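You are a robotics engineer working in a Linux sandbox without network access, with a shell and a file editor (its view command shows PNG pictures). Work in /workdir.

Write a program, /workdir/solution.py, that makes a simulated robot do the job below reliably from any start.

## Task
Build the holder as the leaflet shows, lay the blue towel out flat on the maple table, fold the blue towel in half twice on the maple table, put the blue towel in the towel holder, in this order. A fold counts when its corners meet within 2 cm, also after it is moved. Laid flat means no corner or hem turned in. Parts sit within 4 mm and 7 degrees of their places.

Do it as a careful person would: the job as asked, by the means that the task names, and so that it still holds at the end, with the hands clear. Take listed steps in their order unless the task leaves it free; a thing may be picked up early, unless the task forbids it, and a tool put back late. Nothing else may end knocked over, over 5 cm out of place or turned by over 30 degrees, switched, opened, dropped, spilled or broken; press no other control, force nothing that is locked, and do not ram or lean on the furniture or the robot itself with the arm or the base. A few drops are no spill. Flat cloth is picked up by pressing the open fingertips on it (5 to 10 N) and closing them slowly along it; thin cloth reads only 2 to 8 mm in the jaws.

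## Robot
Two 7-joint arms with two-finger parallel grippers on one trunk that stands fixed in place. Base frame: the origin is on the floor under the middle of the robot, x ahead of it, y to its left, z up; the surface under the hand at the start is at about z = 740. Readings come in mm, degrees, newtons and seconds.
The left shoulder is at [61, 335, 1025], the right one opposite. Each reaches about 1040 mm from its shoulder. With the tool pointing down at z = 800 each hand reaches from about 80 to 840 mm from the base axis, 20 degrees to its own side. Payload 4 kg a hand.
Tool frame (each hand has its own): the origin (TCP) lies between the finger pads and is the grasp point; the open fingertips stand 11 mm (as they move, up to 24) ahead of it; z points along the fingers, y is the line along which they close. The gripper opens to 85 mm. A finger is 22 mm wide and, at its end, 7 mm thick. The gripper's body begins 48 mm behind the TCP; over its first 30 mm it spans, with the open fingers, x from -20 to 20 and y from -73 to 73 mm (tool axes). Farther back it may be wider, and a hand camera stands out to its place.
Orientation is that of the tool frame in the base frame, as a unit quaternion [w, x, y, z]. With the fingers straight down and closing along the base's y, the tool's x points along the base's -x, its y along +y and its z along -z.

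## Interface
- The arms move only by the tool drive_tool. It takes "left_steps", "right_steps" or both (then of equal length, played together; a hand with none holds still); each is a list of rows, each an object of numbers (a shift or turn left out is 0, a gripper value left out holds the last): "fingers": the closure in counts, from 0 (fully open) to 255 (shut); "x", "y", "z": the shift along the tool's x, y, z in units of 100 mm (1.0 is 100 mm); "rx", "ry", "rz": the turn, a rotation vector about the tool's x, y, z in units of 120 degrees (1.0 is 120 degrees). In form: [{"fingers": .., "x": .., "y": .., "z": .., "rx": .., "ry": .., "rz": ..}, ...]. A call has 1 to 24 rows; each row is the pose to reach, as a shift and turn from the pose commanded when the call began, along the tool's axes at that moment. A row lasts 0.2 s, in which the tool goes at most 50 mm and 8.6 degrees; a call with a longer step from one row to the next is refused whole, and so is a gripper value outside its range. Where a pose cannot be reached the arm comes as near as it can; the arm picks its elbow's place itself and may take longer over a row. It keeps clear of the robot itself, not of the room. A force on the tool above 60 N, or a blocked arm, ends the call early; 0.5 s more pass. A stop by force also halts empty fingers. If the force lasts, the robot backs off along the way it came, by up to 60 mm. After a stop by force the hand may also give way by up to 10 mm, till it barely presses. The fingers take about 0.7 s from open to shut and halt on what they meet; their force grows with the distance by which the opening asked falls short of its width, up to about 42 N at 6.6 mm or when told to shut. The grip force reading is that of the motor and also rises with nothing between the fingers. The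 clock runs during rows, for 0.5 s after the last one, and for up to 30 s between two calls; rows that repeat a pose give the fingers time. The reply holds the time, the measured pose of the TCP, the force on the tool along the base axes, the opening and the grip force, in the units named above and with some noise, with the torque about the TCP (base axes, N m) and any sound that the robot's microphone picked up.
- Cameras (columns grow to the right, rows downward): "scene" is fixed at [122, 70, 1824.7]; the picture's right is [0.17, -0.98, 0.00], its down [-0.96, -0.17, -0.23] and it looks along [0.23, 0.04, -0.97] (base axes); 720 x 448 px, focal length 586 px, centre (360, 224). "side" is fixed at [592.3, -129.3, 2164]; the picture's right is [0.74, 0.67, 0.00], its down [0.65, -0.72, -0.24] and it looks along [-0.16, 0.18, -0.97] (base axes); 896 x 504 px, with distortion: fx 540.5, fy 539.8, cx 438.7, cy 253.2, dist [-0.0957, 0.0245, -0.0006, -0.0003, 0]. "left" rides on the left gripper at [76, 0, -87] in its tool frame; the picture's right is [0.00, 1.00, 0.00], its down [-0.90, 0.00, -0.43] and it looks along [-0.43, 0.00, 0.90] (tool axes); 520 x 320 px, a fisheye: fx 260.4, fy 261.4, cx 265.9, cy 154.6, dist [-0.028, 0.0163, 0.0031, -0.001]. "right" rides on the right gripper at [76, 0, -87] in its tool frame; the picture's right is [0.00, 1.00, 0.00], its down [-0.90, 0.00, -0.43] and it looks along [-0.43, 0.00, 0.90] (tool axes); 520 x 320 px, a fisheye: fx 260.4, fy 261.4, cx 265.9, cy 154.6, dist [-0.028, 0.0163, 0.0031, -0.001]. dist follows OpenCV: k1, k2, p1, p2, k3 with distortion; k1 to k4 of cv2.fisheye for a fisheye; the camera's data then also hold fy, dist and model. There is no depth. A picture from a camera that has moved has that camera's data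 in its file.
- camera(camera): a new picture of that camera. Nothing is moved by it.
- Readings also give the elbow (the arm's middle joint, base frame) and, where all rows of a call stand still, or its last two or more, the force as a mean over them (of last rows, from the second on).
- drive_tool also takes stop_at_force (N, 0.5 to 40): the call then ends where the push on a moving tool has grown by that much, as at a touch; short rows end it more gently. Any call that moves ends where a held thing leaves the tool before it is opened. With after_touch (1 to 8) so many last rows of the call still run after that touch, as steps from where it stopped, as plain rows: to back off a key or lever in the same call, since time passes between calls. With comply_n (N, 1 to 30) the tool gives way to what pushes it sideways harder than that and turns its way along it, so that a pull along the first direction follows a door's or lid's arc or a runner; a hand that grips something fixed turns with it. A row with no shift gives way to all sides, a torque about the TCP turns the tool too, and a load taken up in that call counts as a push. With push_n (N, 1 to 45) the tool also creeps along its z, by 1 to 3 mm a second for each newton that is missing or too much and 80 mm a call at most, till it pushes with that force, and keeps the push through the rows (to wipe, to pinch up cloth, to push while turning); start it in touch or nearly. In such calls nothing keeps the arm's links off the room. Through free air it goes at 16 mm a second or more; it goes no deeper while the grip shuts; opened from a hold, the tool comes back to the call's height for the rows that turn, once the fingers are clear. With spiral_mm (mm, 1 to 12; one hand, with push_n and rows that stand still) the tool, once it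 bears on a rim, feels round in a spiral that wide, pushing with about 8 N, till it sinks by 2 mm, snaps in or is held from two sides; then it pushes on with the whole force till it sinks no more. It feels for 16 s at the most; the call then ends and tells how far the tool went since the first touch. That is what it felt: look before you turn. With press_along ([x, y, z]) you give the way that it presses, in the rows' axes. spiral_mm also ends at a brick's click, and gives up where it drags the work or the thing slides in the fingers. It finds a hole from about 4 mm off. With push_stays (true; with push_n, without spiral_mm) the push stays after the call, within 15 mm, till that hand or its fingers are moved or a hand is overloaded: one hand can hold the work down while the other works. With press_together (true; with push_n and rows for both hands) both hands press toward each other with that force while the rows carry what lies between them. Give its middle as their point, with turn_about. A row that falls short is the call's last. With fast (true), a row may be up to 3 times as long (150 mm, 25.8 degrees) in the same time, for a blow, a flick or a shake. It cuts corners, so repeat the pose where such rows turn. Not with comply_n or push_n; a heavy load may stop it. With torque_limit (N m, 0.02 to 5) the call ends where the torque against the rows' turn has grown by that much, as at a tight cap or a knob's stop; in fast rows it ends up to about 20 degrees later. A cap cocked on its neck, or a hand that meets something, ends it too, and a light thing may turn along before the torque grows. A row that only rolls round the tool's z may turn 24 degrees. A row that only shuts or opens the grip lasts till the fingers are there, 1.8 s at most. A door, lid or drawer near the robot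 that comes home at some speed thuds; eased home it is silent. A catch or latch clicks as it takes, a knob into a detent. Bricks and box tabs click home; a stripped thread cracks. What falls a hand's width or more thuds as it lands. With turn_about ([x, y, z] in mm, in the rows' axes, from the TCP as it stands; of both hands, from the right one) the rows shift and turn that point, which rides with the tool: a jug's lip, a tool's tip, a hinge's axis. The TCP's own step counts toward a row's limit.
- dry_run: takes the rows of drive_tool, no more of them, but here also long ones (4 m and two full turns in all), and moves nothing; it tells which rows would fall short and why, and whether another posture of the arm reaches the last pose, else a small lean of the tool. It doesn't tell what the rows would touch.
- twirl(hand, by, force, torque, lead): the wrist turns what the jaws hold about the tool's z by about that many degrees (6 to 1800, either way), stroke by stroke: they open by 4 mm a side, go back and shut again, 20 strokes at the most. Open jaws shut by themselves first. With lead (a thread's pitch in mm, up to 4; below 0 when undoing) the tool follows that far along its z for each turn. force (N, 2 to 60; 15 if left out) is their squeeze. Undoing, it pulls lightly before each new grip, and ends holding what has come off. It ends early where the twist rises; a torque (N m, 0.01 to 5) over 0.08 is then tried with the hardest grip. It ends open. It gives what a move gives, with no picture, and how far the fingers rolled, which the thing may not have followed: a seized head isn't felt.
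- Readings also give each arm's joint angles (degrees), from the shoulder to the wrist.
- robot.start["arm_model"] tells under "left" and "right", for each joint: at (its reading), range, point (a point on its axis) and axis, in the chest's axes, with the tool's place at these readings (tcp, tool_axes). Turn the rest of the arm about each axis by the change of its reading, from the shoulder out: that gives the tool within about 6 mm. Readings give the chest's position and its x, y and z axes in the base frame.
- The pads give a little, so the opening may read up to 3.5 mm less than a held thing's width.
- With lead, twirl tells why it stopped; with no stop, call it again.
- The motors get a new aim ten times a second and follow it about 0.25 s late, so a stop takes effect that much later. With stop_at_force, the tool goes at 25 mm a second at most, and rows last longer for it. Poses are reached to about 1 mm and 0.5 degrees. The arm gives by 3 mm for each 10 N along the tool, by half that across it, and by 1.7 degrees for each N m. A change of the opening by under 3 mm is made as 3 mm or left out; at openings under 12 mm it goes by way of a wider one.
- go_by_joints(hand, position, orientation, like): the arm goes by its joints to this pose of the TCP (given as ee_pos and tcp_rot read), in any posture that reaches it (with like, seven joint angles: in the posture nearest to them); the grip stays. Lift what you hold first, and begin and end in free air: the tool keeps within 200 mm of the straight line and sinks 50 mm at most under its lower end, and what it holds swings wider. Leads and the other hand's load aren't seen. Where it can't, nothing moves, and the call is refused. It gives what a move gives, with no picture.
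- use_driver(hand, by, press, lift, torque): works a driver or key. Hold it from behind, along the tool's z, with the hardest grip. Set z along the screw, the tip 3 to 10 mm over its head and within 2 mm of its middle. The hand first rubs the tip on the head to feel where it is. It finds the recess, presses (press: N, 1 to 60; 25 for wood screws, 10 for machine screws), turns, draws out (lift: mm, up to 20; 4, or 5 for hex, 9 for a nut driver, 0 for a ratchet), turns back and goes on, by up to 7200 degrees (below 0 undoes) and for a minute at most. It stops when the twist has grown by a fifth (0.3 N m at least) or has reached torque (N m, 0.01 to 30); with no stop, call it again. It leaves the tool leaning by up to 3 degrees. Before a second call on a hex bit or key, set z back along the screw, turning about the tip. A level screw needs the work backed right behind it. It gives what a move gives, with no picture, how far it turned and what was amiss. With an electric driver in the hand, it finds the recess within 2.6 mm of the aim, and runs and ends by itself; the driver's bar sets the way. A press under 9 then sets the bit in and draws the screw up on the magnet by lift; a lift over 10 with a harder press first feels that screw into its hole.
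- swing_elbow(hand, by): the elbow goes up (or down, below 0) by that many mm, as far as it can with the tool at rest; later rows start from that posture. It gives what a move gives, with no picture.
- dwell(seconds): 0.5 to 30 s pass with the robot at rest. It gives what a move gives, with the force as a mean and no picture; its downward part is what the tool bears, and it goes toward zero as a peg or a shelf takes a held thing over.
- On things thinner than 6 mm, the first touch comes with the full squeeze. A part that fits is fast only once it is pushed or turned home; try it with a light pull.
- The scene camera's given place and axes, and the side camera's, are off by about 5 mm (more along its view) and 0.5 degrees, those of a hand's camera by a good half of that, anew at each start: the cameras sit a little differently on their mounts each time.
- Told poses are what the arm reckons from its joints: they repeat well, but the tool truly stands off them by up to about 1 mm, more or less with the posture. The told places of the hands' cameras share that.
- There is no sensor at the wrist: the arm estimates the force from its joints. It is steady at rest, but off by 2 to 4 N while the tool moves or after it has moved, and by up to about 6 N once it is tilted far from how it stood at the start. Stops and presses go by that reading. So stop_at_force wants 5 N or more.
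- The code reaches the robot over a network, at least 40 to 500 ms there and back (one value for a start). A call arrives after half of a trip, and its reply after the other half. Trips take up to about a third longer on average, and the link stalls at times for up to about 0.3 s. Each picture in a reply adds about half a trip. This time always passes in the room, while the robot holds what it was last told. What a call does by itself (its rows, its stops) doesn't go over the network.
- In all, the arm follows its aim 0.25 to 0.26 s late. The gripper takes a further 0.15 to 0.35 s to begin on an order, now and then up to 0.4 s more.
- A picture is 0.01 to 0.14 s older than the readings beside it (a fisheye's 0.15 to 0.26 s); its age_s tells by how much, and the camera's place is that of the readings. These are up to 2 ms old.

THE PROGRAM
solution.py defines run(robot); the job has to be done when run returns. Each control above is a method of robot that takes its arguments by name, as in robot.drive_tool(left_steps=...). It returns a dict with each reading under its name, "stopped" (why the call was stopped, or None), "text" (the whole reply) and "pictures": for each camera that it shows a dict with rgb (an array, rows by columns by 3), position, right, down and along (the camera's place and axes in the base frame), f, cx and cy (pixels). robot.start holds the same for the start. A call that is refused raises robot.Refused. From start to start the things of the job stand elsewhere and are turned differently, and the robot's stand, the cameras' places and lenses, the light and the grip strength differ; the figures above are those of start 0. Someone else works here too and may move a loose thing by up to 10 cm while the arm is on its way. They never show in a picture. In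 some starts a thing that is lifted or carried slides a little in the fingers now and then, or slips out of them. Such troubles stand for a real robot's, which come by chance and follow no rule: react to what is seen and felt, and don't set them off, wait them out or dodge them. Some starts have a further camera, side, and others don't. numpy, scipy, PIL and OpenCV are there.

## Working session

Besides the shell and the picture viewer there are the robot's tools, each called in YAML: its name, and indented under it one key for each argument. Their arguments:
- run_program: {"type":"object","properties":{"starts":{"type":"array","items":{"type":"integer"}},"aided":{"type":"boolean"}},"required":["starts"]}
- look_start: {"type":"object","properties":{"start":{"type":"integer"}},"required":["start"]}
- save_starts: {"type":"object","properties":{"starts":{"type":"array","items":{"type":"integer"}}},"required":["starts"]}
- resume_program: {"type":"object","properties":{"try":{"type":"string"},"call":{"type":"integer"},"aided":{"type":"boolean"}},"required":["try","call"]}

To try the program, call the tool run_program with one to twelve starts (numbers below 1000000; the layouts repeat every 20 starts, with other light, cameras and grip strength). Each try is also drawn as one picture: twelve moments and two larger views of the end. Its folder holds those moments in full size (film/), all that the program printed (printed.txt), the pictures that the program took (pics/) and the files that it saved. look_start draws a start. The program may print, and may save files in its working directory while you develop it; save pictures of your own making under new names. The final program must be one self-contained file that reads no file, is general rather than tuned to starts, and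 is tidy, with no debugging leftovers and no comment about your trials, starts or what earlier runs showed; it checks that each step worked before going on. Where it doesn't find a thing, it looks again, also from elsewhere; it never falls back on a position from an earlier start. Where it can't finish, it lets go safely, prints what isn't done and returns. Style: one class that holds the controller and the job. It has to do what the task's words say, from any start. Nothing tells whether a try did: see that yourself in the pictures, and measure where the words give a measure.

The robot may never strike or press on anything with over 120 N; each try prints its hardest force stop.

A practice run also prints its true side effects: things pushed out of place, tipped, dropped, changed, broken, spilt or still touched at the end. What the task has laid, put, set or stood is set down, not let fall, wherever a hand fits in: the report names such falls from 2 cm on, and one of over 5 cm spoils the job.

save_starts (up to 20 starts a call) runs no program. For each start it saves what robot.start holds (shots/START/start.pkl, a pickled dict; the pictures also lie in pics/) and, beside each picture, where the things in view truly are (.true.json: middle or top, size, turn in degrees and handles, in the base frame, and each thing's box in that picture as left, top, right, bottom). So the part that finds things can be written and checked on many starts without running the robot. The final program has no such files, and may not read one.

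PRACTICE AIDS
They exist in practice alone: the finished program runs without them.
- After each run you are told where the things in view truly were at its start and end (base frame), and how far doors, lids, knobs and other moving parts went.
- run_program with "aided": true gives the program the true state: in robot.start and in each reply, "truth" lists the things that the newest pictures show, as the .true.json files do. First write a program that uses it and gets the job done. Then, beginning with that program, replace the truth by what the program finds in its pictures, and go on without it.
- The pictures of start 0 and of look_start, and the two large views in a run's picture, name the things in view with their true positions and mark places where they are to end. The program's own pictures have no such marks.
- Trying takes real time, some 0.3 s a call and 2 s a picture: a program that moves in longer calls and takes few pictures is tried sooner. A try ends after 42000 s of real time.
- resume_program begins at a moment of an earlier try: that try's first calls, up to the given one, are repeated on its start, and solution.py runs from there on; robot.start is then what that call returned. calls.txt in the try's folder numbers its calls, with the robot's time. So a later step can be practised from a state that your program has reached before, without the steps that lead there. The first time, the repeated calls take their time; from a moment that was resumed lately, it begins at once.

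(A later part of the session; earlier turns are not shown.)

```bash
cd /workdir; cat src/b_move.py src/c_see.py
```

```text
    def __init__(self, robot):
        self.robot, self.reading = robot, robot.start
        self.shoulder = {hand: np.array(robot.start['chest position']) + [61, side * 335, 0] for hand, side in HANDS.items()}
        self.mount = {hand: np.zeros(6) for hand in HANDS}      # each camera's error in shift and turn
        self.calibrated = set()
        self.tint = dict.fromkeys(HANDS, (0, 0.16, -0.35))      # the most table each camera has seen, and its colour
        self.at, self.sent = {}, {}                             # last aim as a pose, and as TCP place and axes
        self.held = {}                                          # the opening under which a hand has lost its load
        self.base = None
        self.seated = []                                        # the places that hold their slat
        self.lane = None                                        # the free table's range in y, beside the holder
        self.dragged = False                                    # whether the last move dragged the towel
        for hand in HANDS:
            self.sync(hand)

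    # ------------------------------------------------------------------ moving

    def axes(self, hand):
        return Rotation.from_quat(np.roll(self.reading[hand + '_tcp_rot'], -1)).as_matrix()

    def tip(self, hand):
        return self.reading[hand + '_ee_pos'] + TIP * self.axes(hand)[:, 2]

    def width(self, hand):
        return self.reading[hand + '_grip_width']

    def sync(self, hand):
        """Take the measured pose as the aim. The wrist's joint tells which full turn the yaw is in."""
        axes, tip = self.axes(hand), self.tip(hand)
        yaw, roll, pitch = Rotation.from_matrix(axes * [-1, 1, -1]).as_euler('ZXY', degrees=True)
        forearm = tip - (TIP + WRIST) * axes[:, 2] - self.reading[hand + '_elbow']
        twist = self.reading[hand + '_joint angles'][6] * HANDS[hand]
        self.at[hand] = pose(tip, wrap(yaw, bearing(forearm) - 180 - twist), -pitch, roll)
        self.sent[hand] = tip - TIP * axes[:, 2], axes

    def easy_yaw(self, hand, xy):
        """The yaw at which the wrist is in the middle of its range."""
        return bearing(xy[:2] - self.shoulder[hand][:2]) - 180

    def posture(self, hand, aim):
        """The wrist's bearing and distance from the shoulder, and the lean of an upright arm's upper part."""
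        wrist = aim[:3] - (TIP + WRIST) * frame(*aim[3:])[:, 2] - self.shoulder[hand]
        far = np.linalg.norm(wrist)
        lift = np.arccos(np.clip((UPPER_ARM ** 2 + far ** 2 - FOREARM ** 2) / (2 * UPPER_ARM * far), -1, 1))
        return bearing(wrist), far, np.degrees(np.arccos(wrist[2] / far) - lift)

    def reaches(self, hand, aim, margin=3.0):
        """Whether the arm takes this pose with its elbow ahead of the shoulder and the wrist within its turn."""
        toward, far, lean = self.posture(hand, aim)
        return REACH[0] + margin < far < REACH[1] - margin and lean > 9 and 8 < toward - aim[3] < 352

    def vantage(self, hand, xy, height, yaw=None, slant=0.0, above=0.0):
        """A pose in which the camera, at this height, sees the place this far above the picture's middle."""
        yaw, target = self.easy_yaw(hand, xy) if yaw is None else yaw, np.array([*xy, TABLE + 30])
        for pitch in sorted(range(-55, 16, 4), key=lambda pitch: abs(pitch + 25 - above - slant)):
            sight = frame(yaw, pitch + 25 - above)[:, 2]
            camera = target + sight * (height - target[2]) / sight[2]
            aim = pose(camera - frame(yaw, pitch) @ [76, 0, -87 - TIP], yaw, pitch)
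            if self.reaches(hand, aim):
                break
        return aim

    def holding(self, hand, thing, grip):
        """The pose of a hand whose pose in the part's own axes is grip."""
        turned = thing.axes @ frame(*grip[3:]) * [-1, 1, -1]
        yaw, roll, pitch = Rotation.from_matrix(turned).as_euler('ZXY', degrees=True)
        aim = pose(thing.middle + thing.axes @ grip[:3], yaw, -pitch, roll)
        aim[3] = wrap(yaw, self.posture(hand, aim)[0] - 180)
        return aim

    def tool(self, hand, aim):
        """The TCP's place and axes for a pose, leaning as far as the arm's reach demands."""
        axes, arm = frame(*aim[3:]), aim[:3] - self.shoulder[hand]
        far, long = np.linalg.norm(arm), TIP + WRIST
        least, most = np.arccos(np.clip((far ** 2 + long ** 2 - np.square(REACH)) / (2 * long * far), -1, 1))
        angle = np.arccos(np.clip(axes[:, 2] @ arm / far, -1, 1))
        lean = unit(np.cross(arm, axes[:, 2])) * (np.clip(angle, least, most) - angle)
        axes = Rotation.from_rotvec(lean).as_matrix() @ axes
        return aim[:3] - TIP * axes[:, 2], axes

    def play(self, paths, widths=None, **options):
        """Drive the hands through their poses, one to a row. True if they arrived.

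        A load that leaves its hand raises InterruptedError with the place where that happened.
        """
        count = len(next(iter(paths.values())))
        for first in range(0, count, 24):
            span = range(first, min(count, first + 24))
            rows = {hand + '_steps': [] for hand in paths}
            last = dict(self.sent)
            for hand, i in product(paths, span):
                origin, start = self.sent[hand]
                place, axes = last[hand] = one_row(*last[hand], *self.tool(hand, paths[hand][i]))
                turn = Rotation.from_matrix(start.T @ axes).as_rotvec(degrees=True)
                values = np.concatenate([(place - origin) @ start / 100, turn / 120]).tolist()
                row = dict(zip(('x', 'y', 'z', 'rx', 'ry', 'rz'), values))
                if widths and hand in widths:
                    row['fingers'] = float(np.clip(255 * (1 - np.broadcast_to(widths[hand], count)[i] / OPEN), 0, 255))
                rows[hand + '_steps'].append(row)
            self.reading = self.robot.drive_tool(**rows, **options)
            arrived = [self.arrived(hand, paths[hand][span[-1]], options.get('push_n')) for hand in paths]
            for hand, least in self.held.items():
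                if self.width(hand) < least:
                    del self.held[hand]
                    raise InterruptedError(self.tip(hand)[:2])
            if not all(arrived):
                return False
        return True

    def arrived(self, hand, aim, push):
        """Note where a call has left the hand's aim, and tell whether it is the one asked for."""
        place, axes = self.tool(hand, aim)
        measured = np.array(self.reading[hand + '_ee_pos'])
        off, askew = np.linalg.norm(measured - place), angle_between(axes, self.axes(hand))
        if push and askew < 3:
            measured += 0.3 * push * axes[:, 2]         # the arm gives by this much
            self.at[hand], self.sent[hand] = pose(measured + TIP * axes[:, 2], *aim[3:]), (measured, axes)
        elif self.reading['stopped'] or off > 8 or askew > 3:
            self.sync(hand)
            return False
        else:
            self.at[hand] = aim.copy()
            self.sent[hand] = place if off < 1.5 else measured, axes if askew < 0.7 else self.axes(hand)
        return not self.reading['stopped']

    def trace(self, curve, step=45.0, turn=8.0, hold=0, ease=False, widths=None, **options):
        """Follow a curve, which gives the hands' poses from 0 to 1, in rows of this step and turn."""
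        knots = np.linspace(0, 1, 41)
        cost = np.full(40, 1e-6)
        for hand in curve(0):
            tools = [self.tool(hand, curve(u)[hand]) for u in knots]
            cost = np.maximum(cost, [max(np.linalg.norm(b[0] - a[0]) / step, angle_between(a[1], b[1]) / turn)
                                     for a, b in zip(tools, tools[1:])])
        total = np.concatenate([[0], np.cumsum(cost)])
        gains = np.ones(int(np.ceil(total[-1])) + 2 * ease)
        if ease and len(gains) > 4:
            gains[[0, 1, -2, -1]] = 1 / 3, 2 / 3, 2 / 3, 1 / 3
        rows = [curve(u) for u in np.interp(np.cumsum(gains) / gains.sum() * total[-1], total, knots)]
        rows += rows[-1:] * hold
        return self.play({hand: [row[hand] for row in rows] for hand in rows[0]}, widths, **options)

    def go(self, aims, **options):
        start = {hand: self.at[hand].copy() for hand in aims}
        return self.trace(lambda u: {hand: start[hand] + u * (aims[hand] - start[hand]) for hand in aims}, **options)

    def carry(self, aims, **options):
        """Take both hands to their poses, turning the line between them rather than shortening it on the way."""
        start = {hand: self.at[hand].copy() for hand in HANDS}
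        first, last = ((poses['left'] - poses['right'])[:2] for poses in (start, aims))

        def curve(u):
            gap = (1 - u) * np.linalg.norm(first) + u * np.linalg.norm(last)
            bulge = gap * heading(bearing(first) + u * wrap(bearing(last) - bearing(first))) - (1 - u) * first - u * last
            return {hand: (1 - u) * start[hand] + u * aims[hand] + pose([*(side * bulge / 2), 0], 0)
                    for hand, side in HANDS.items()}
        return self.trace(curve, **options)

    def shift(self, hands, by, **options):
        return self.go({hand: self.at[hand] + pose(by, 0) for hand in hands}, **options)

    def press(self, hands, force, rows=3, **options):
        """Press along the fingers from where the hands are."""
        return self.play({hand: [self.at[hand]] * rows for hand in hands}, push_n=force, **options)

    def grip(self, hands, width):
        self.held = {hand: least for hand, least in self.held.items() if hand not in hands}
        self.play({hand: [self.at[hand]] * 3 for hand in hands}, {hand: width for hand in hands})

    def untangle(self, hand):
        """Bring an arm whose elbow has gone round the shoulder, or whose wrist has flipped, back to an upright posture."""
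        joints = self.reading[hand + '_joint angles']
        if joints[1] > 0 and abs(joints[2]) < 120 and joints[5] > 0:
            return
        aim = pose([430, np.clip(self.at[hand][1], *self.shoulder[hand][1] + [-150, 150]), 980], self.at[hand][3])
        toward, _, lean = self.posture(hand, aim)
        twist = np.clip(toward - 180 - aim[3], -150, 150)
        aim[3] = toward - 180 - twist
        place, axes = self.tool(hand, aim)
        side = HANDS[hand]
        with suppress(self.robot.Refused):
            self.reading = self.robot.go_by_joints(
                hand=hand, position=place.tolist(), orientation=np.roll(Rotation.from_matrix(axes).as_quat(), 1).tolist(),
                like=[float(-side * toward), float(lean), 0, 95, 0, 70, float(side * twist)])
            self.sync(hand)

    def travel(self, aims, **options):
        """Go to poses by way of a height that clears everything on the table."""
        def lifted(aim):
            return aim + pose([0, 0, max(0, CLEAR - aim[2])], 0)
        for _ in range(3):
            low = {hand: lifted(self.at[hand]) for hand in aims if self.at[hand][2] < CLEAR - 5}
            if low:
                self.go(low)
            for hand in aims:
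                self.untangle(hand)
            down = {hand: aim for hand, aim in aims.items() if aim[2] < CLEAR}
            if self.go({hand: lifted(aim) for hand, aim in aims.items()}, **options) and (not down or self.go(down)):
                return
        if any(np.linalg.norm(self.at[hand][:3] - aim[:3]) > 80 for hand, aim in aims.items()):
            raise RuntimeError('a hand could not get to its place')

    def use(self, hand):
        """Take the other hand out of this one's way."""
        other, side = ('right', -1) if hand == 'left' else ('left', 1)
        rest = pose([340, side * 560, 960], -180)
        if np.linalg.norm(self.at[other][:3] - rest[:3]) > 10:
            self.travel({other: rest})

    def set_down(self):
        """Lower whatever is still held, over the free table if that is known, and let go."""
        hands, self.held = list(self.held), {}
        if hands:
            xy = np.mean([self.at[hand][:2] for hand in hands], 0)
            if self.lane:
                self.shift(hands, [*(np.clip(xy, (330, self.lane[0] + 60), (520, self.lane[1] - 50)) - xy), 0])
            self.shift(hands, [0, 0, TABLE + 5 - min(self.at[hand][2] for hand in hands)], step=10, stop_at_force=9)
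        for hand in HANDS:
            if self.at[hand][2] < CLEAR or hand in hands:
                self.let_go(hand, self.width(hand))

    # ------------------------------------------------------------------ seeing

    def look(self, hand):
        return self.develop(hand, self.robot.camera(camera=hand)['pictures'][hand], self.width(hand))

    def develop(self, hand, picture, width=OPEN):
        """Turn a hand camera's picture into a view with maps of the materials in it."""
        rgb = picture['rgb'].astype(np.float32)
        view = SimpleNamespace(
            hand=hand, told=np.array(picture['position'], float),
            told_axes=np.array([picture['right'], picture['down'], picture['along']], float).T,
            focal=np.array([picture['f'], picture['fy']]), centre=np.array([picture['cx'], picture['cy']]),
            dist=np.array(picture['dist'], float), grey=cv2.GaussianBlur(rgb.mean(2), (0, 0), 0.7))
        self.aim(view)
        x, y = np.meshgrid(*((np.arange(n) - c) / f for n, c, f in zip(rgb.shape[1::-1], view.centre, view.focal)))
        angle = radius = np.hypot(x, y) + 1e-9
        for _ in range(3):
            angle = radius / np.polyval([*view.dist[::-1], 1], angle ** 2)
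        view.rays = np.dstack([x * np.sin(angle) / radius, y * np.sin(angle) / radius, np.cos(angle)])
        if width > OPEN - 5:
            fingers = (y > 0.56) | ((y > 0.12) & (abs(x) > 0.30) & (abs(x) < 0.28 + 1.7 * y))
        else:
            fingers = (abs(x) < 0.1) | ((y > 0.07) & (abs(x) < 0.23)) | (y > 0.27)
        view.free = (~fingers & (radius < 0.97)).astype(np.float32)
        view.free[[0, 1, -2, -1]] = 0
        red, green, blue = np.moveaxis(np.log(cv2.GaussianBlur(rgb, (0, 0), 0.8) + 4), -1, 0)
        warm, cool = red - green, blue - green
        table = (overhead(view, view.free, TABLE) > 0.99) & (abs(GRID[..., 0] - 390) < 170)
        light, peak, *tones = (overhead(view, image, TABLE)[table]
                               for image in (green, cv2.dilate(rgb.max(2), np.ones((3, 3))), warm, cool))
        maple = (light > np.percentile(light, 80) - 0.35) & (peak < 252) & (tones[1] < -0.15)
        if maple.sum() > self.tint[hand][0]:
            self.tint[hand] = maple.sum(), *(np.median(tone[maple]) for tone in tones)
        warm, cool = warm - self.tint[hand][1], cool - self.tint[hand][2]
        redness = warm + 0.45 * cool        # shadows leave this as it is
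        level = np.percentile(view.grey[view.free > 0], 75)
        lit = np.clip((view.grey / level - 0.12) / 0.15, 0, 1)
        view.walnut = np.clip((redness - 0.075) / 0.04, -1, 1) * lit * view.free
        slope = np.hypot(np.hypot(*np.gradient(np.log(view.grey + 0.1 * level))),
                         np.hypot(*np.gradient(np.clip(redness, -0.02, 0.17))) * 5 * lit)
        view.ridge = (slope / np.hypot(cv2.dilate(slope, np.ones((5, 5))), 0.05)) ** 2 * view.free
        view.blueness = cool - warm         # 0 on the table, 0.4 on white and over 1 on the towel's blue
        return view

    def aim(self, view):
        """Place the view's camera by what is known of its mount."""
        shift, turn = self.mount[view.hand][:3], self.mount[view.hand][3:]
        view.place = view.told + view.told_axes @ shift
        view.axes = view.told_axes @ Rotation.from_rotvec(turn, degrees=True).as_matrix()

    def edges(self, view, thing, others, span):
        """The part's visible outline points, their normals, and how many pixels off the edge is found."""
        points, normals = outline(thing, view.place)
        step = normals * np.linalg.norm(points - view.place, axis=1, keepdims=True) / view.focal[0]
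        offsets = np.arange(-span - 1, span + 1.1, 0.5)
        probes = points[:, None] + offsets[:, None] * step[:, None]
        keep = sample(view, view.free, probes).min(1) > 0.99
        for other in others:
            keep &= ~hits(other, view.place, points + 3 * step) & ~hits(other, view.place, points)
        profile = sample(view, view.grey, probes)
        rise = (profile[:, 2:] - profile[:, :-2]) / (profile.mean(1, keepdims=True) + 15)
        peak = np.argmax((rise * np.exp(-(offsets[1:-1] / span) ** 2 / 2))[:, 1:-1], 1) + 1
        before, top, after = (rise[np.arange(len(rise)), peak + k] for k in (-1, 0, 1))
        found = offsets[peak + 1] + 0.25 * np.clip((after - before) / np.maximum(2 * top - before - after, 1e-6), -2, 2)
        return points[keep], normals[keep], found[keep], np.clip(top[keep] / 0.12, 0, 1) ** 2

    def fit(self, thing, views, others=(), calibrate=False, spans=(9, 6, 4, 3, 2.5, 2.5)):
        """Move the part, and if asked the camera's mount, onto the edges seen. Gives the share that fits."""
        hand, share = views[0].hand, 0.0
        spread = np.array([30, 30, 10, 1, 3, 3, 3, 0.3, 0.3, 0.3])      # part, edge blur, camera shift and turn
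        spread[3:] *= 1 if calibrate else 1e-3
        for span in spans:
            rows, found, weights = [], [], []
            for view in views:
                points, normals, offsets, strength = self.edges(view, thing, others, span)
                rays = points - view.place
                gain = normals * view.focal[0] / np.linalg.norm(rays, axis=1, keepdims=True)
                rows.append(np.column_stack([
                    gain[:, :2], np.radians(np.cross(points - thing.middle, gain)[:, 2]), np.ones(len(gain)),
                    -gain @ view.axes, -np.radians(np.cross(rays, gain)) @ view.axes]))
                found.append(offsets)
                weights.append(strength)
            rows, found, weights = np.vstack(rows), np.concatenate(found), np.concatenate(weights)
            if len(found) < 20:
                return 0.0
            prior = np.concatenate([np.zeros(4), -self.mount[hand] * calibrate])
            error = found
            for width in (span, span / 2, span / 4, span / 4):
                weighted = rows.T * weights / (1 + (error / width) ** 2)
                change = np.linalg.solve(weighted @ rows + np.diag(spread ** -2.0),
                                         weighted @ found + prior * spread ** -2.0)
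                error = found - rows @ change
            vars(thing).update(vars(standing(BASE, thing.middle[:2] + change[:2], TABLE, thing.yaw + change[2])))
            if calibrate:
                self.mount[hand] = self.mount[hand] + change[4:]
                for view in views:
                    self.aim(view)
            share = float(np.mean((abs(error) < 1.2) & (weights > 0.1)))
        return share

    def see_slats(self, views):
        """The loose slats that show in the views."""
        grooves = [standing(GROOVE, local(self.base, 0, side * GROOVE_OFFSET), TABLE + BASE[2] - GROOVE[2], self.base.yaw)
                   for side in (-1, 1)]
        table = standing((600, 1110, 0), (420, self.base.middle[1] + 305), TABLE, 0)
        known = [self.slat_place(name) for name in self.seated]
        sizes, found = [SIDE, SIDE, CROSS][len(known):], []
        while sizes:
            for view in views:
                rays = view.rays @ view.axes.T
                ground = view.place[:2] + rays[..., :2] * (TABLE - view.place[2]) / np.minimum(rays[..., 2:], -0.01)
                on_base, *others = (hits(thing, view.place, view.place + rays)
                                    for thing in (self.base, *grooves, *known, *found))
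                new = view.free * inside(table, ground) * ~np.any(others, 0)
                plain = sum(cv2.erode(new * region, np.ones((5, 5))) for region in (on_base, ~on_base))
                maps = np.dstack([np.where(on_base, 0.5, view.walnut) * new, (view.ridge - 0.3) * plain])
                view.unexplained = cv2.GaussianBlur(maps.astype(np.float32), (0, 0), 0.6)
            score, slat = best_slat(sizes, views)
            self.say(slat and f'  see{len(views)} {score:.2f} {slat.size[0]} {slat.middle} {slat.yaw:.0f} up{slat.axes[:, 2] * 10}' or 'none', [])
            if score < 0.3:
                break
            slat.score = score
            found.append(slat)
            sizes.remove(slat.size)
        return found

    def towel_in(self, views, z=TABLE + 2):
        """The towel's outline and top views of what all views agree on at this height; None if it does not show."""
        tones = [np.where(overhead(view, view.free, z) > 0.99, overhead(view, view.blueness, z), np.nan) for view in views]
        low, high = (np.nan_to_num(extreme.reduce(tones)) for extreme in (np.fmin, np.fmax))
        pale = np.clip((low - 0.2) / 0.1, 0, 1)
        near = cv2.dilate((high > 0.8).astype(np.uint8), disc(23))
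        _, labels = cv2.connectedComponents(near * (pale > 0.5))
        areas = np.bincount(labels[high > 0.8], minlength=2)[1:]
        if areas.max() * CELL ** 2 < 5000:
            return None
        cloth = (labels == areas.argmax() + 1) & (low > 0.35 * cv2.dilate(low, disc(5)))
        cloth = cv2.morphologyEx(cloth.astype(np.uint8), cv2.MORPH_CLOSE, disc(9))
        shape = max(cv2.findContours(cloth, cv2.RETR_EXTERNAL, cv2.CHAIN_APPROX_NONE)[0], key=len)
        outline = GRID[shape[:, 0, 1], shape[:, 0, 0]]
        corners, stray = four_sides(outline)
        return SimpleNamespace(
            blue=np.clip((low - 0.55) / 0.3, 0, 1), white=pale * np.clip((1 - high) / 0.3, 0, 1), cloth=cloth,
            other=(pale > 0.5) & (near == 0), outline=outline, corners=corners, stray=stray, middle=GRID[cloth > 0].mean(0),
            sides=np.linalg.norm(corners - np.roll(corners, -1, 0), axis=1))
```

```bash
cd /workdir; cat src/d_build.py
```

```text
    # ------------------------------------------------------------------ building the holder

    def slat_place(self, name):
        """Where a slat belongs on the base as last seen."""
        base, top = self.base, TABLE + BASE[2]
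        if name == 'cross':
            return standing(CROSS, local(base, NOTCH_OFFSET), top, base.yaw + 90)
        return standing(SIDE, local(base, 0, GROOVE_OFFSET if name == 'left' else -GROOVE_OFFSET), top - GROOVE[2], base.yaw)

    def see_base(self, views):
        """Find the base in the views, and with it the mount of a camera not yet calibrated. True if it was found."""
        view = views[-1]
        guesses = [(self.base.middle[:2], self.base.yaw)] if self.base else []
        for xy, yaw in chain(guesses, oblongs(overhead(view, view.walnut, TABLE + BASE[2]), BASE, 20, 0.4)):
            known, mount = self.base, self.mount[view.hand]
            self.base = standing(BASE, xy, TABLE, yaw)
            slats = [self.slat_place(name) for name in self.seated]
            if self.fit(self.base, views, slats, view.hand not in self.calibrated, (9, 9, 9, 6, 6, 4, 3, 2.5, 2.5)) > 0.7:
                return True
            self.base, self.mount[view.hand] = known, mount
            for other in views:
                self.aim(other)
        return False

    def find_base(self, hand, yaw=None):
        """Look for the base where it was, then from higher up along the table."""
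        places = [(np.array([380.0, y]), 1180) for y in (-200, -50, -350, 150)]
        self.use(hand)
        for xy, height in ([(self.base.middle[:2], 1060)] if self.base else []) + places:
            for _ in range(2):
                self.travel({hand: self.vantage(hand, xy, height, yaw)}, hold=1)
                if not self.see_base([self.look(hand)]):
                    break
                if height < 1100 and np.linalg.norm(self.base.middle[:2] - xy) < 30:
                    return
                xy, height = self.base.middle[:2], 1060
        raise RuntimeError('the base of the holder was not found')

    def calibrate(self, hand):
        """Learn how the hand's camera sits from views of the base with the hand turned and shifted."""
        for _ in range(3):
            self.find_base(hand)
            views = []
            for yaw, across in ((-260, 0), (-180, 80), (-180, -80), (-100, 0)):
                aim = self.vantage(hand, local(self.base, 0, across), 1035, self.base.yaw + yaw)
                if self.reaches(hand, aim):
                    with suppress(RuntimeError):
                        self.travel({hand: aim}, hold=1)
                        views.append(self.look(hand))
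            if len(views) > 1 and self.see_base(views):
                self.calibrated.add(hand)
                return
        raise RuntimeError('a camera could not be calibrated')

    def inspect(self, slat):
        """Three views across a slat, from the hand that is nearer to it."""
        hand, xy = 'left' if slat.middle[1] > 0 else 'right', slat.middle[:2]
        self.use(hand)
        yaw = wrap(slat.yaw - 90, self.easy_yaw(hand, xy), 180)
        views = []
        for slant in (-21, 0, 21):
            self.travel({hand: self.vantage(hand, xy, 1030, yaw, slant, 14)}, widths={hand: OPEN}, hold=1)
            views.append(self.look(hand))
        return views

    def find_slat(self, size, near):
        """Look for a slat of this size near a place, then all along the table. Gives it and the others seen."""
        for spot in (near, *(np.array([380.0, y]) for y in (500, 300, 100, -100, -300))):
            hand = 'left' if spot[1] > 0 else 'right'
            self.use(hand)
            self.travel({hand: self.vantage(hand, spot, 1150, -180)}, widths={hand: OPEN}, hold=1)
            slats = self.see_slats([self.look(hand)]) or [standing(size, spot, TABLE, 0)]
            guess = min(slats, key=lambda slat: np.linalg.norm(slat.middle[:2] - spot))
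            for _ in range(3):
                slats = self.see_slats(self.inspect(guess))
                slat = min((slat for slat in slats if slat.size == size), default=None,
                           key=lambda slat: np.linalg.norm(slat.middle[:2] - near) - 400 * slat.score)
                if slat is None:
                    break
                if np.linalg.norm((slat.middle - guess.middle)[:2]) < 45 and abs(wrap(slat.yaw - guess.yaw, 0, 180)) < 20:
                    return slat, [other for other in slats if other is not slat]
                guess = slat
        raise RuntimeError('a slat was not found')

    def stand(self, size):
        """Where on the base the left hand leaves a slat for the right one."""
        return standing(size, local(self.base, 0, 50), TABLE + BASE[2], self.base.yaw)

    def plan(self, hand, slat, name, along=0.0):
        """The most upright grip on the slat's faces with which the hand brings it to its seat, else to the stand."""
        goals = [(name, False)] + [(name, True)] * (name == 'cross') if (hand, name) != ('left', 'right') else []
        for goals in (goals, [('stand', False)] * (hand == 'left')):
            for pitch, yaw, (goal, turned) in product(sorted(range(-36, 29, 2), key=abs), (-180, 0), goals):
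                plan = SimpleNamespace(grip=pose([along, 0, slat.size[2] / 2 - BITE], yaw, pitch), size=slat.size,
                                       goal=goal, turned=turned)
                tilts = (-6, 6) if goal in HANDS else (0,)
                aims = [self.holding(hand, thing, plan.grip) + pose([0, 0, up], 0, tilt)
                        for thing, some in ((slat, (0,)), (self.target(plan), tilts))
                        for up, tilt in product((-5, max(0, CARRY - foot(thing))), some)]
                if all(self.reaches(hand, aim, 5) and abs(self.posture(hand, aim)[0] - 180 - aim[3]) < 162 for aim in aims):
                    return plan
        return None

    def target(self, plan):
        seat = self.stand(plan.size) if plan.goal == 'stand' else self.slat_place(plan.goal)
        return standing(seat.size, seat.middle[:2], foot(seat), seat.yaw + 180 * plan.turned)

    def grasp(self, hand, thing, grip, width, depth):
        """Move in along the fingers and close on a slat that is this wide. True if the hand has it."""
        aim = self.holding(hand, thing, grip)
        back = pose(-frame(*aim[3:])[:, 2], 0)
        self.travel({hand: aim + (depth + 14) * back}, widths={hand: min(width + 14, OPEN)})
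        if not self.go({hand: aim}, step=8, stop_at_force=10):
            self.go({hand: self.at[hand] + 3 * back})
        if np.linalg.norm(self.at[hand][:3] - aim[:3]) < 8:
            self.grip([hand], 0)
            if abs(self.width(hand) - width) < 4.5:
                self.held[hand] = width - 6
                return True
        self.let_go(hand, width)
        return False

    def let_go(self, hand, width=SIDE[1]):
        self.grip([hand], min(width + 14, OPEN))
        self.shift([hand], -(BITE + 25) * self.axes(hand)[:, 2], step=25)

    def lift(self, hand, thing):
        """Raise a grasped slat to where it clears the others and the towel."""
        self.shift([hand], [0, 0, CARRY + 25 - foot(thing)], step=14, ease=True)

    def crowding(self, slat, others):
        """The direction in which a lying slat has to move for the fingers to fit beside it, if any."""
        across = heading(slat.yaw + 90)
        for side, other in product((1, -1), others):
            beside = slat.middle[:2] + side * np.outer(np.arange(0, slat.size[2] / 2 + 42, 4), across)
            if other.axes[2, 2] > 0.7 and inside(other, beside, 6).any():
                return -side * across
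        return None

    def nudge(self, hand, slat, toward):
        """Press on the slat, on its upper edge if it stands steeply, and drag it."""
        steep = abs(slat.axes[2, 2]) > 0.6
        spot = slat.middle + slat.axes @ (np.sign(slat.axes[2]) * slat.size / 2 * [0, 1, steep])
        aim = pose(spot + [*(4 * toward * steep), 0], wrap(slat.yaw, self.easy_yaw(hand, spot), 180))
        self.travel({hand: aim + pose([0, 0, 20], 0)}, widths={hand: 0})
        self.go({hand: aim - pose([0, 0, 10], 0)}, step=4, stop_at_force=6)
        self.shift([hand], [*(toward * (70 if steep else 45)), 0], step=3, push_n=8 if steep else 12)
        self.shift([hand], [0, 0, 40])

    def turn_upright(self, giver, taker, slat, name, end):
        """Pick a lying slat up by its edges and pass it to the other hand. Gives that hand's plan."""
        side, face = 1 if taker == 'left' else -1, np.sign(slat.axes[2, 1])
        meeting = standing(slat.size, (410, self.base.middle[1] + 215), CARRY,
                           20 * side + 90 * (1 + face * side), 0, 45 * face)
        depth = 4 + drawn_back(slat.size[2])
        for along, pitch, yaw in product((32 * end, -32 * end), sorted(range(-20, 21, 4), key=abs), (-180, 0)):
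            edges = pose([along, -face * depth, 0], yaw, pitch, -90 * face * np.cos(np.radians(yaw)))
            plan = self.plan(taker, meeting, name, -along)
            if plan and all(self.reaches(giver, self.holding(giver, thing, edges), -35) for thing in (slat, meeting)):
                break
        else:
            return None
        if not self.grasp(giver, slat, edges, slat.size[2], depth):
            return None
        self.lift(giver, slat)
        self.go({giver: self.holding(giver, meeting, edges)}, step=30, ease=True)
        taken = self.grasp(taker, meeting, plan.grip, SIDE[1], BITE + 25)
        if not taken:
            self.go({giver: self.holding(giver, standing(slat.size, meeting.middle[:2], TABLE - 2, meeting.yaw, 0, 90 * face), edges)},
                    step=8, stop_at_force=9)
        self.let_go(giver, slat.size[2])
        self.use(taker)
        return plan if taken else None

    def approach(self, hand, plan):
        """Carry the held slat to the base, and see where the base is now."""
        over = standing(plan.size, local(self.base, 45, 135), CARRY, self.target(plan).yaw)
        self.go({hand: self.holding(hand, over, plan.grip)}, step=35, ease=True, hold=1)
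        if not self.see_base([self.look(hand)]):
            self.find_base(hand, self.at[hand][3])
        self.say(f'base {self.base.middle[:2]} {self.base.yaw:.2f}', [hand])

    def seat_slat(self, hand, plan):
        """Lower the held slat into its place by feel. True if it is there."""
        seat = self.target(plan)
        depth = rim = {'cross': 48.0, 'stand': 0.0}.get(plan.goal, GROOVE[2])

        def aim(along, across, height, tilt=0.0):
            xy = local(seat, along + seat.size[2] / 2 * np.sin(np.radians(tilt)), across)
            return self.holding(hand, standing(seat.size, xy, foot(seat) + rim + height, seat.yaw, tilt), plan.grip)

        def lower(along, across=0.0, end=-depth - 3):
            """Come down at this offset till the slat bears, and tell how far under the rim that is."""
            self.go({hand: aim(along, across, end)}, step=4, stop_at_force=9)
            return aim(0, 0, 0)[2] - self.tip(hand)[2]

        def hop(sunk, along):
            self.play({hand: [self.at[hand] + pose([0, 0, 2], 0), aim(along, 0, 2 - sunk)]})
            return lower(along)

        if plan.goal == 'stand':
            self.go({hand: aim(0, 0, 30)}, step=30, ease=True)
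            lower(0, 0, -12)
            return True
        aside = 17 * np.sign((self.base.middle - seat.middle)[:2] @ heading(seat.yaw + 90))
        for lead, wide in ((1, 3.5), (-1, 5.0), (1, 7.0), (-1, 9.0)):
            self.go({hand: aim(7 * lead, aside, 30)}, step=30, ease=True)
            # Setting the slat down beside its seat levels it in the fingers and gives the rim's height.
            rim -= lower(7 * lead, aside, -14)
            self.say(f'rim {rim:.1f}', [hand])
            self.shift([hand], [0, 0, 4])
            sweep = np.interp(np.arange(15), [0, 7, 12, 14], [-wide, wide, -wide, 0])
            if plan.goal == 'cross':
                self.play({hand: [aim(7 * lead, -wide, 3), *(aim(7 * lead, across, -3.5) for across in sweep)]})
                sunk = lower(7 * lead)
                self.say(f'swept {sunk:.1f}', [hand])
                if 4 < sunk < 19:       # only one end is in its notch
                    self.play({hand: [aim(7 * lead, 1.5 * across, -sunk - 3.5) for across in sweep]})
                    sunk = lower(7 * lead)
                    self.say(f'swept again {sunk:.1f}', [hand])
                offsets = SEARCH if sunk > 16 else ()
            else:
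                back, tilt = -lead * 3 * wide, lead * 6
                self.play({hand: [aim(back, -wide, 3, tilt), *(aim(back, across, -3.5, tilt) for across in sweep),
                                  aim(back, 0, -8, tilt), aim(back / 2, 0, -8, tilt), aim(0, 0, -8, tilt),
                                  aim(lead, 0, -8, tilt / 2)]})
                sunk = lower(lead)
                self.say(f'swept {sunk:.1f}', [hand])
                offsets = lead * np.arange(3.5, 14, 2.5) if sunk > 3 else ()
            for along in offsets:
                if sunk < depth - 2.5:
                    sunk = hop(sunk, along)
                    self.say(f'hop {along} {sunk:.1f}', [hand])
            if sunk >= depth - 2.5:
                return True
            self.shift([hand], [0, 0, 2 * max(sunk, 0) + 12], step=10)
            self.approach(hand, plan)
            seat = self.target(plan)
        self.go({hand: aim(0, aside, 30)}, step=30, ease=True)
        lower(0, aside, -14)
        return False

    def pick_slat(self, name, slat, others, misses):
        """Take the slat as it stands or lies, or else move it to lie better. Gives the hand that has it and its plan."""
        hand, other = ('left', 'right') if slat.middle[1] > 120 else ('right', 'left')
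        on_base = inside(self.base, slat.middle[:2])
        away = self.crowding(slat, others + [self.slat_place(seated) for seated in self.seated])
        self.use(hand)
        if slat.axes[2, 2] > 0.96 and misses % 3 < 2:
            plan = self.plan(hand, slat, name)
            if not plan or not self.grasp(hand, slat, plan.grip, SIDE[1], BITE):
                return hand, None
            if on_base and slat.size == SIDE:
                self.shift([hand], [0, 0, TABLE + BASE[2] + 30 - foot(slat)], step=14, ease=True)
            else:
                self.lift(hand, slat)
                self.approach(hand, plan)
            return hand, plan
        if abs(slat.axes[2, 2]) < 0.6 and away is None and misses % 3 < 2:
            plan = self.turn_upright(hand, other, slat, name, (-1) ** misses)
            if plan:
                self.approach(other, plan)
            return other, plan
        rising = slat.axes[:2, 2] * np.sign(slat.axes[2, 2])
        if away is None and 0.1 < abs(slat.axes[2, 2]) < 0.98:
            away = -unit(rising)
        elif away is None:
            away = heading(wrap(slat.yaw, 0, 180) - 90 * np.sign(slat.middle[1] - self.base.middle[1] - 200))
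        self.nudge(hand, slat, away)
        return hand, None

    def install(self, name):
        """Bring a slat to its seat, wherever it stands or has fallen."""
        size, near, misses, passed = self.slat_place(name).size, np.array([380.0, 540.0]), 0, False
        for _ in range(16):
            if passed or inside(self.base, near, 40):
                self.find_base('right')
            slat, others = (self.stand(size), []) if passed else self.find_slat(size, near)
            misses = misses + 1 if np.linalg.norm(slat.middle[:2] - near) < 6 and not passed else 0
            near, passed = slat.middle[:2], False
            try:
                hand, plan = self.pick_slat(name, slat, others, misses)
                if plan:
                    there = self.seat_slat(hand, plan)
                    near, misses, passed = self.tip(hand)[:2], -1, plan.goal == 'stand'
                    self.let_go(hand)
                    if there and not passed:
                        return self.seated.append(name)
            except InterruptedError as slip:
                near, misses = slip.args[0], -1
                self.say('SLIPPED')
                self.set_down()
        raise RuntimeError('a slat did not go into its place')

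    def build_holder(self):
        for hand in ('right', 'left'):
            self.calibrate(hand)
        for name in ('right', 'left', 'cross'):
            self.install(name)
```

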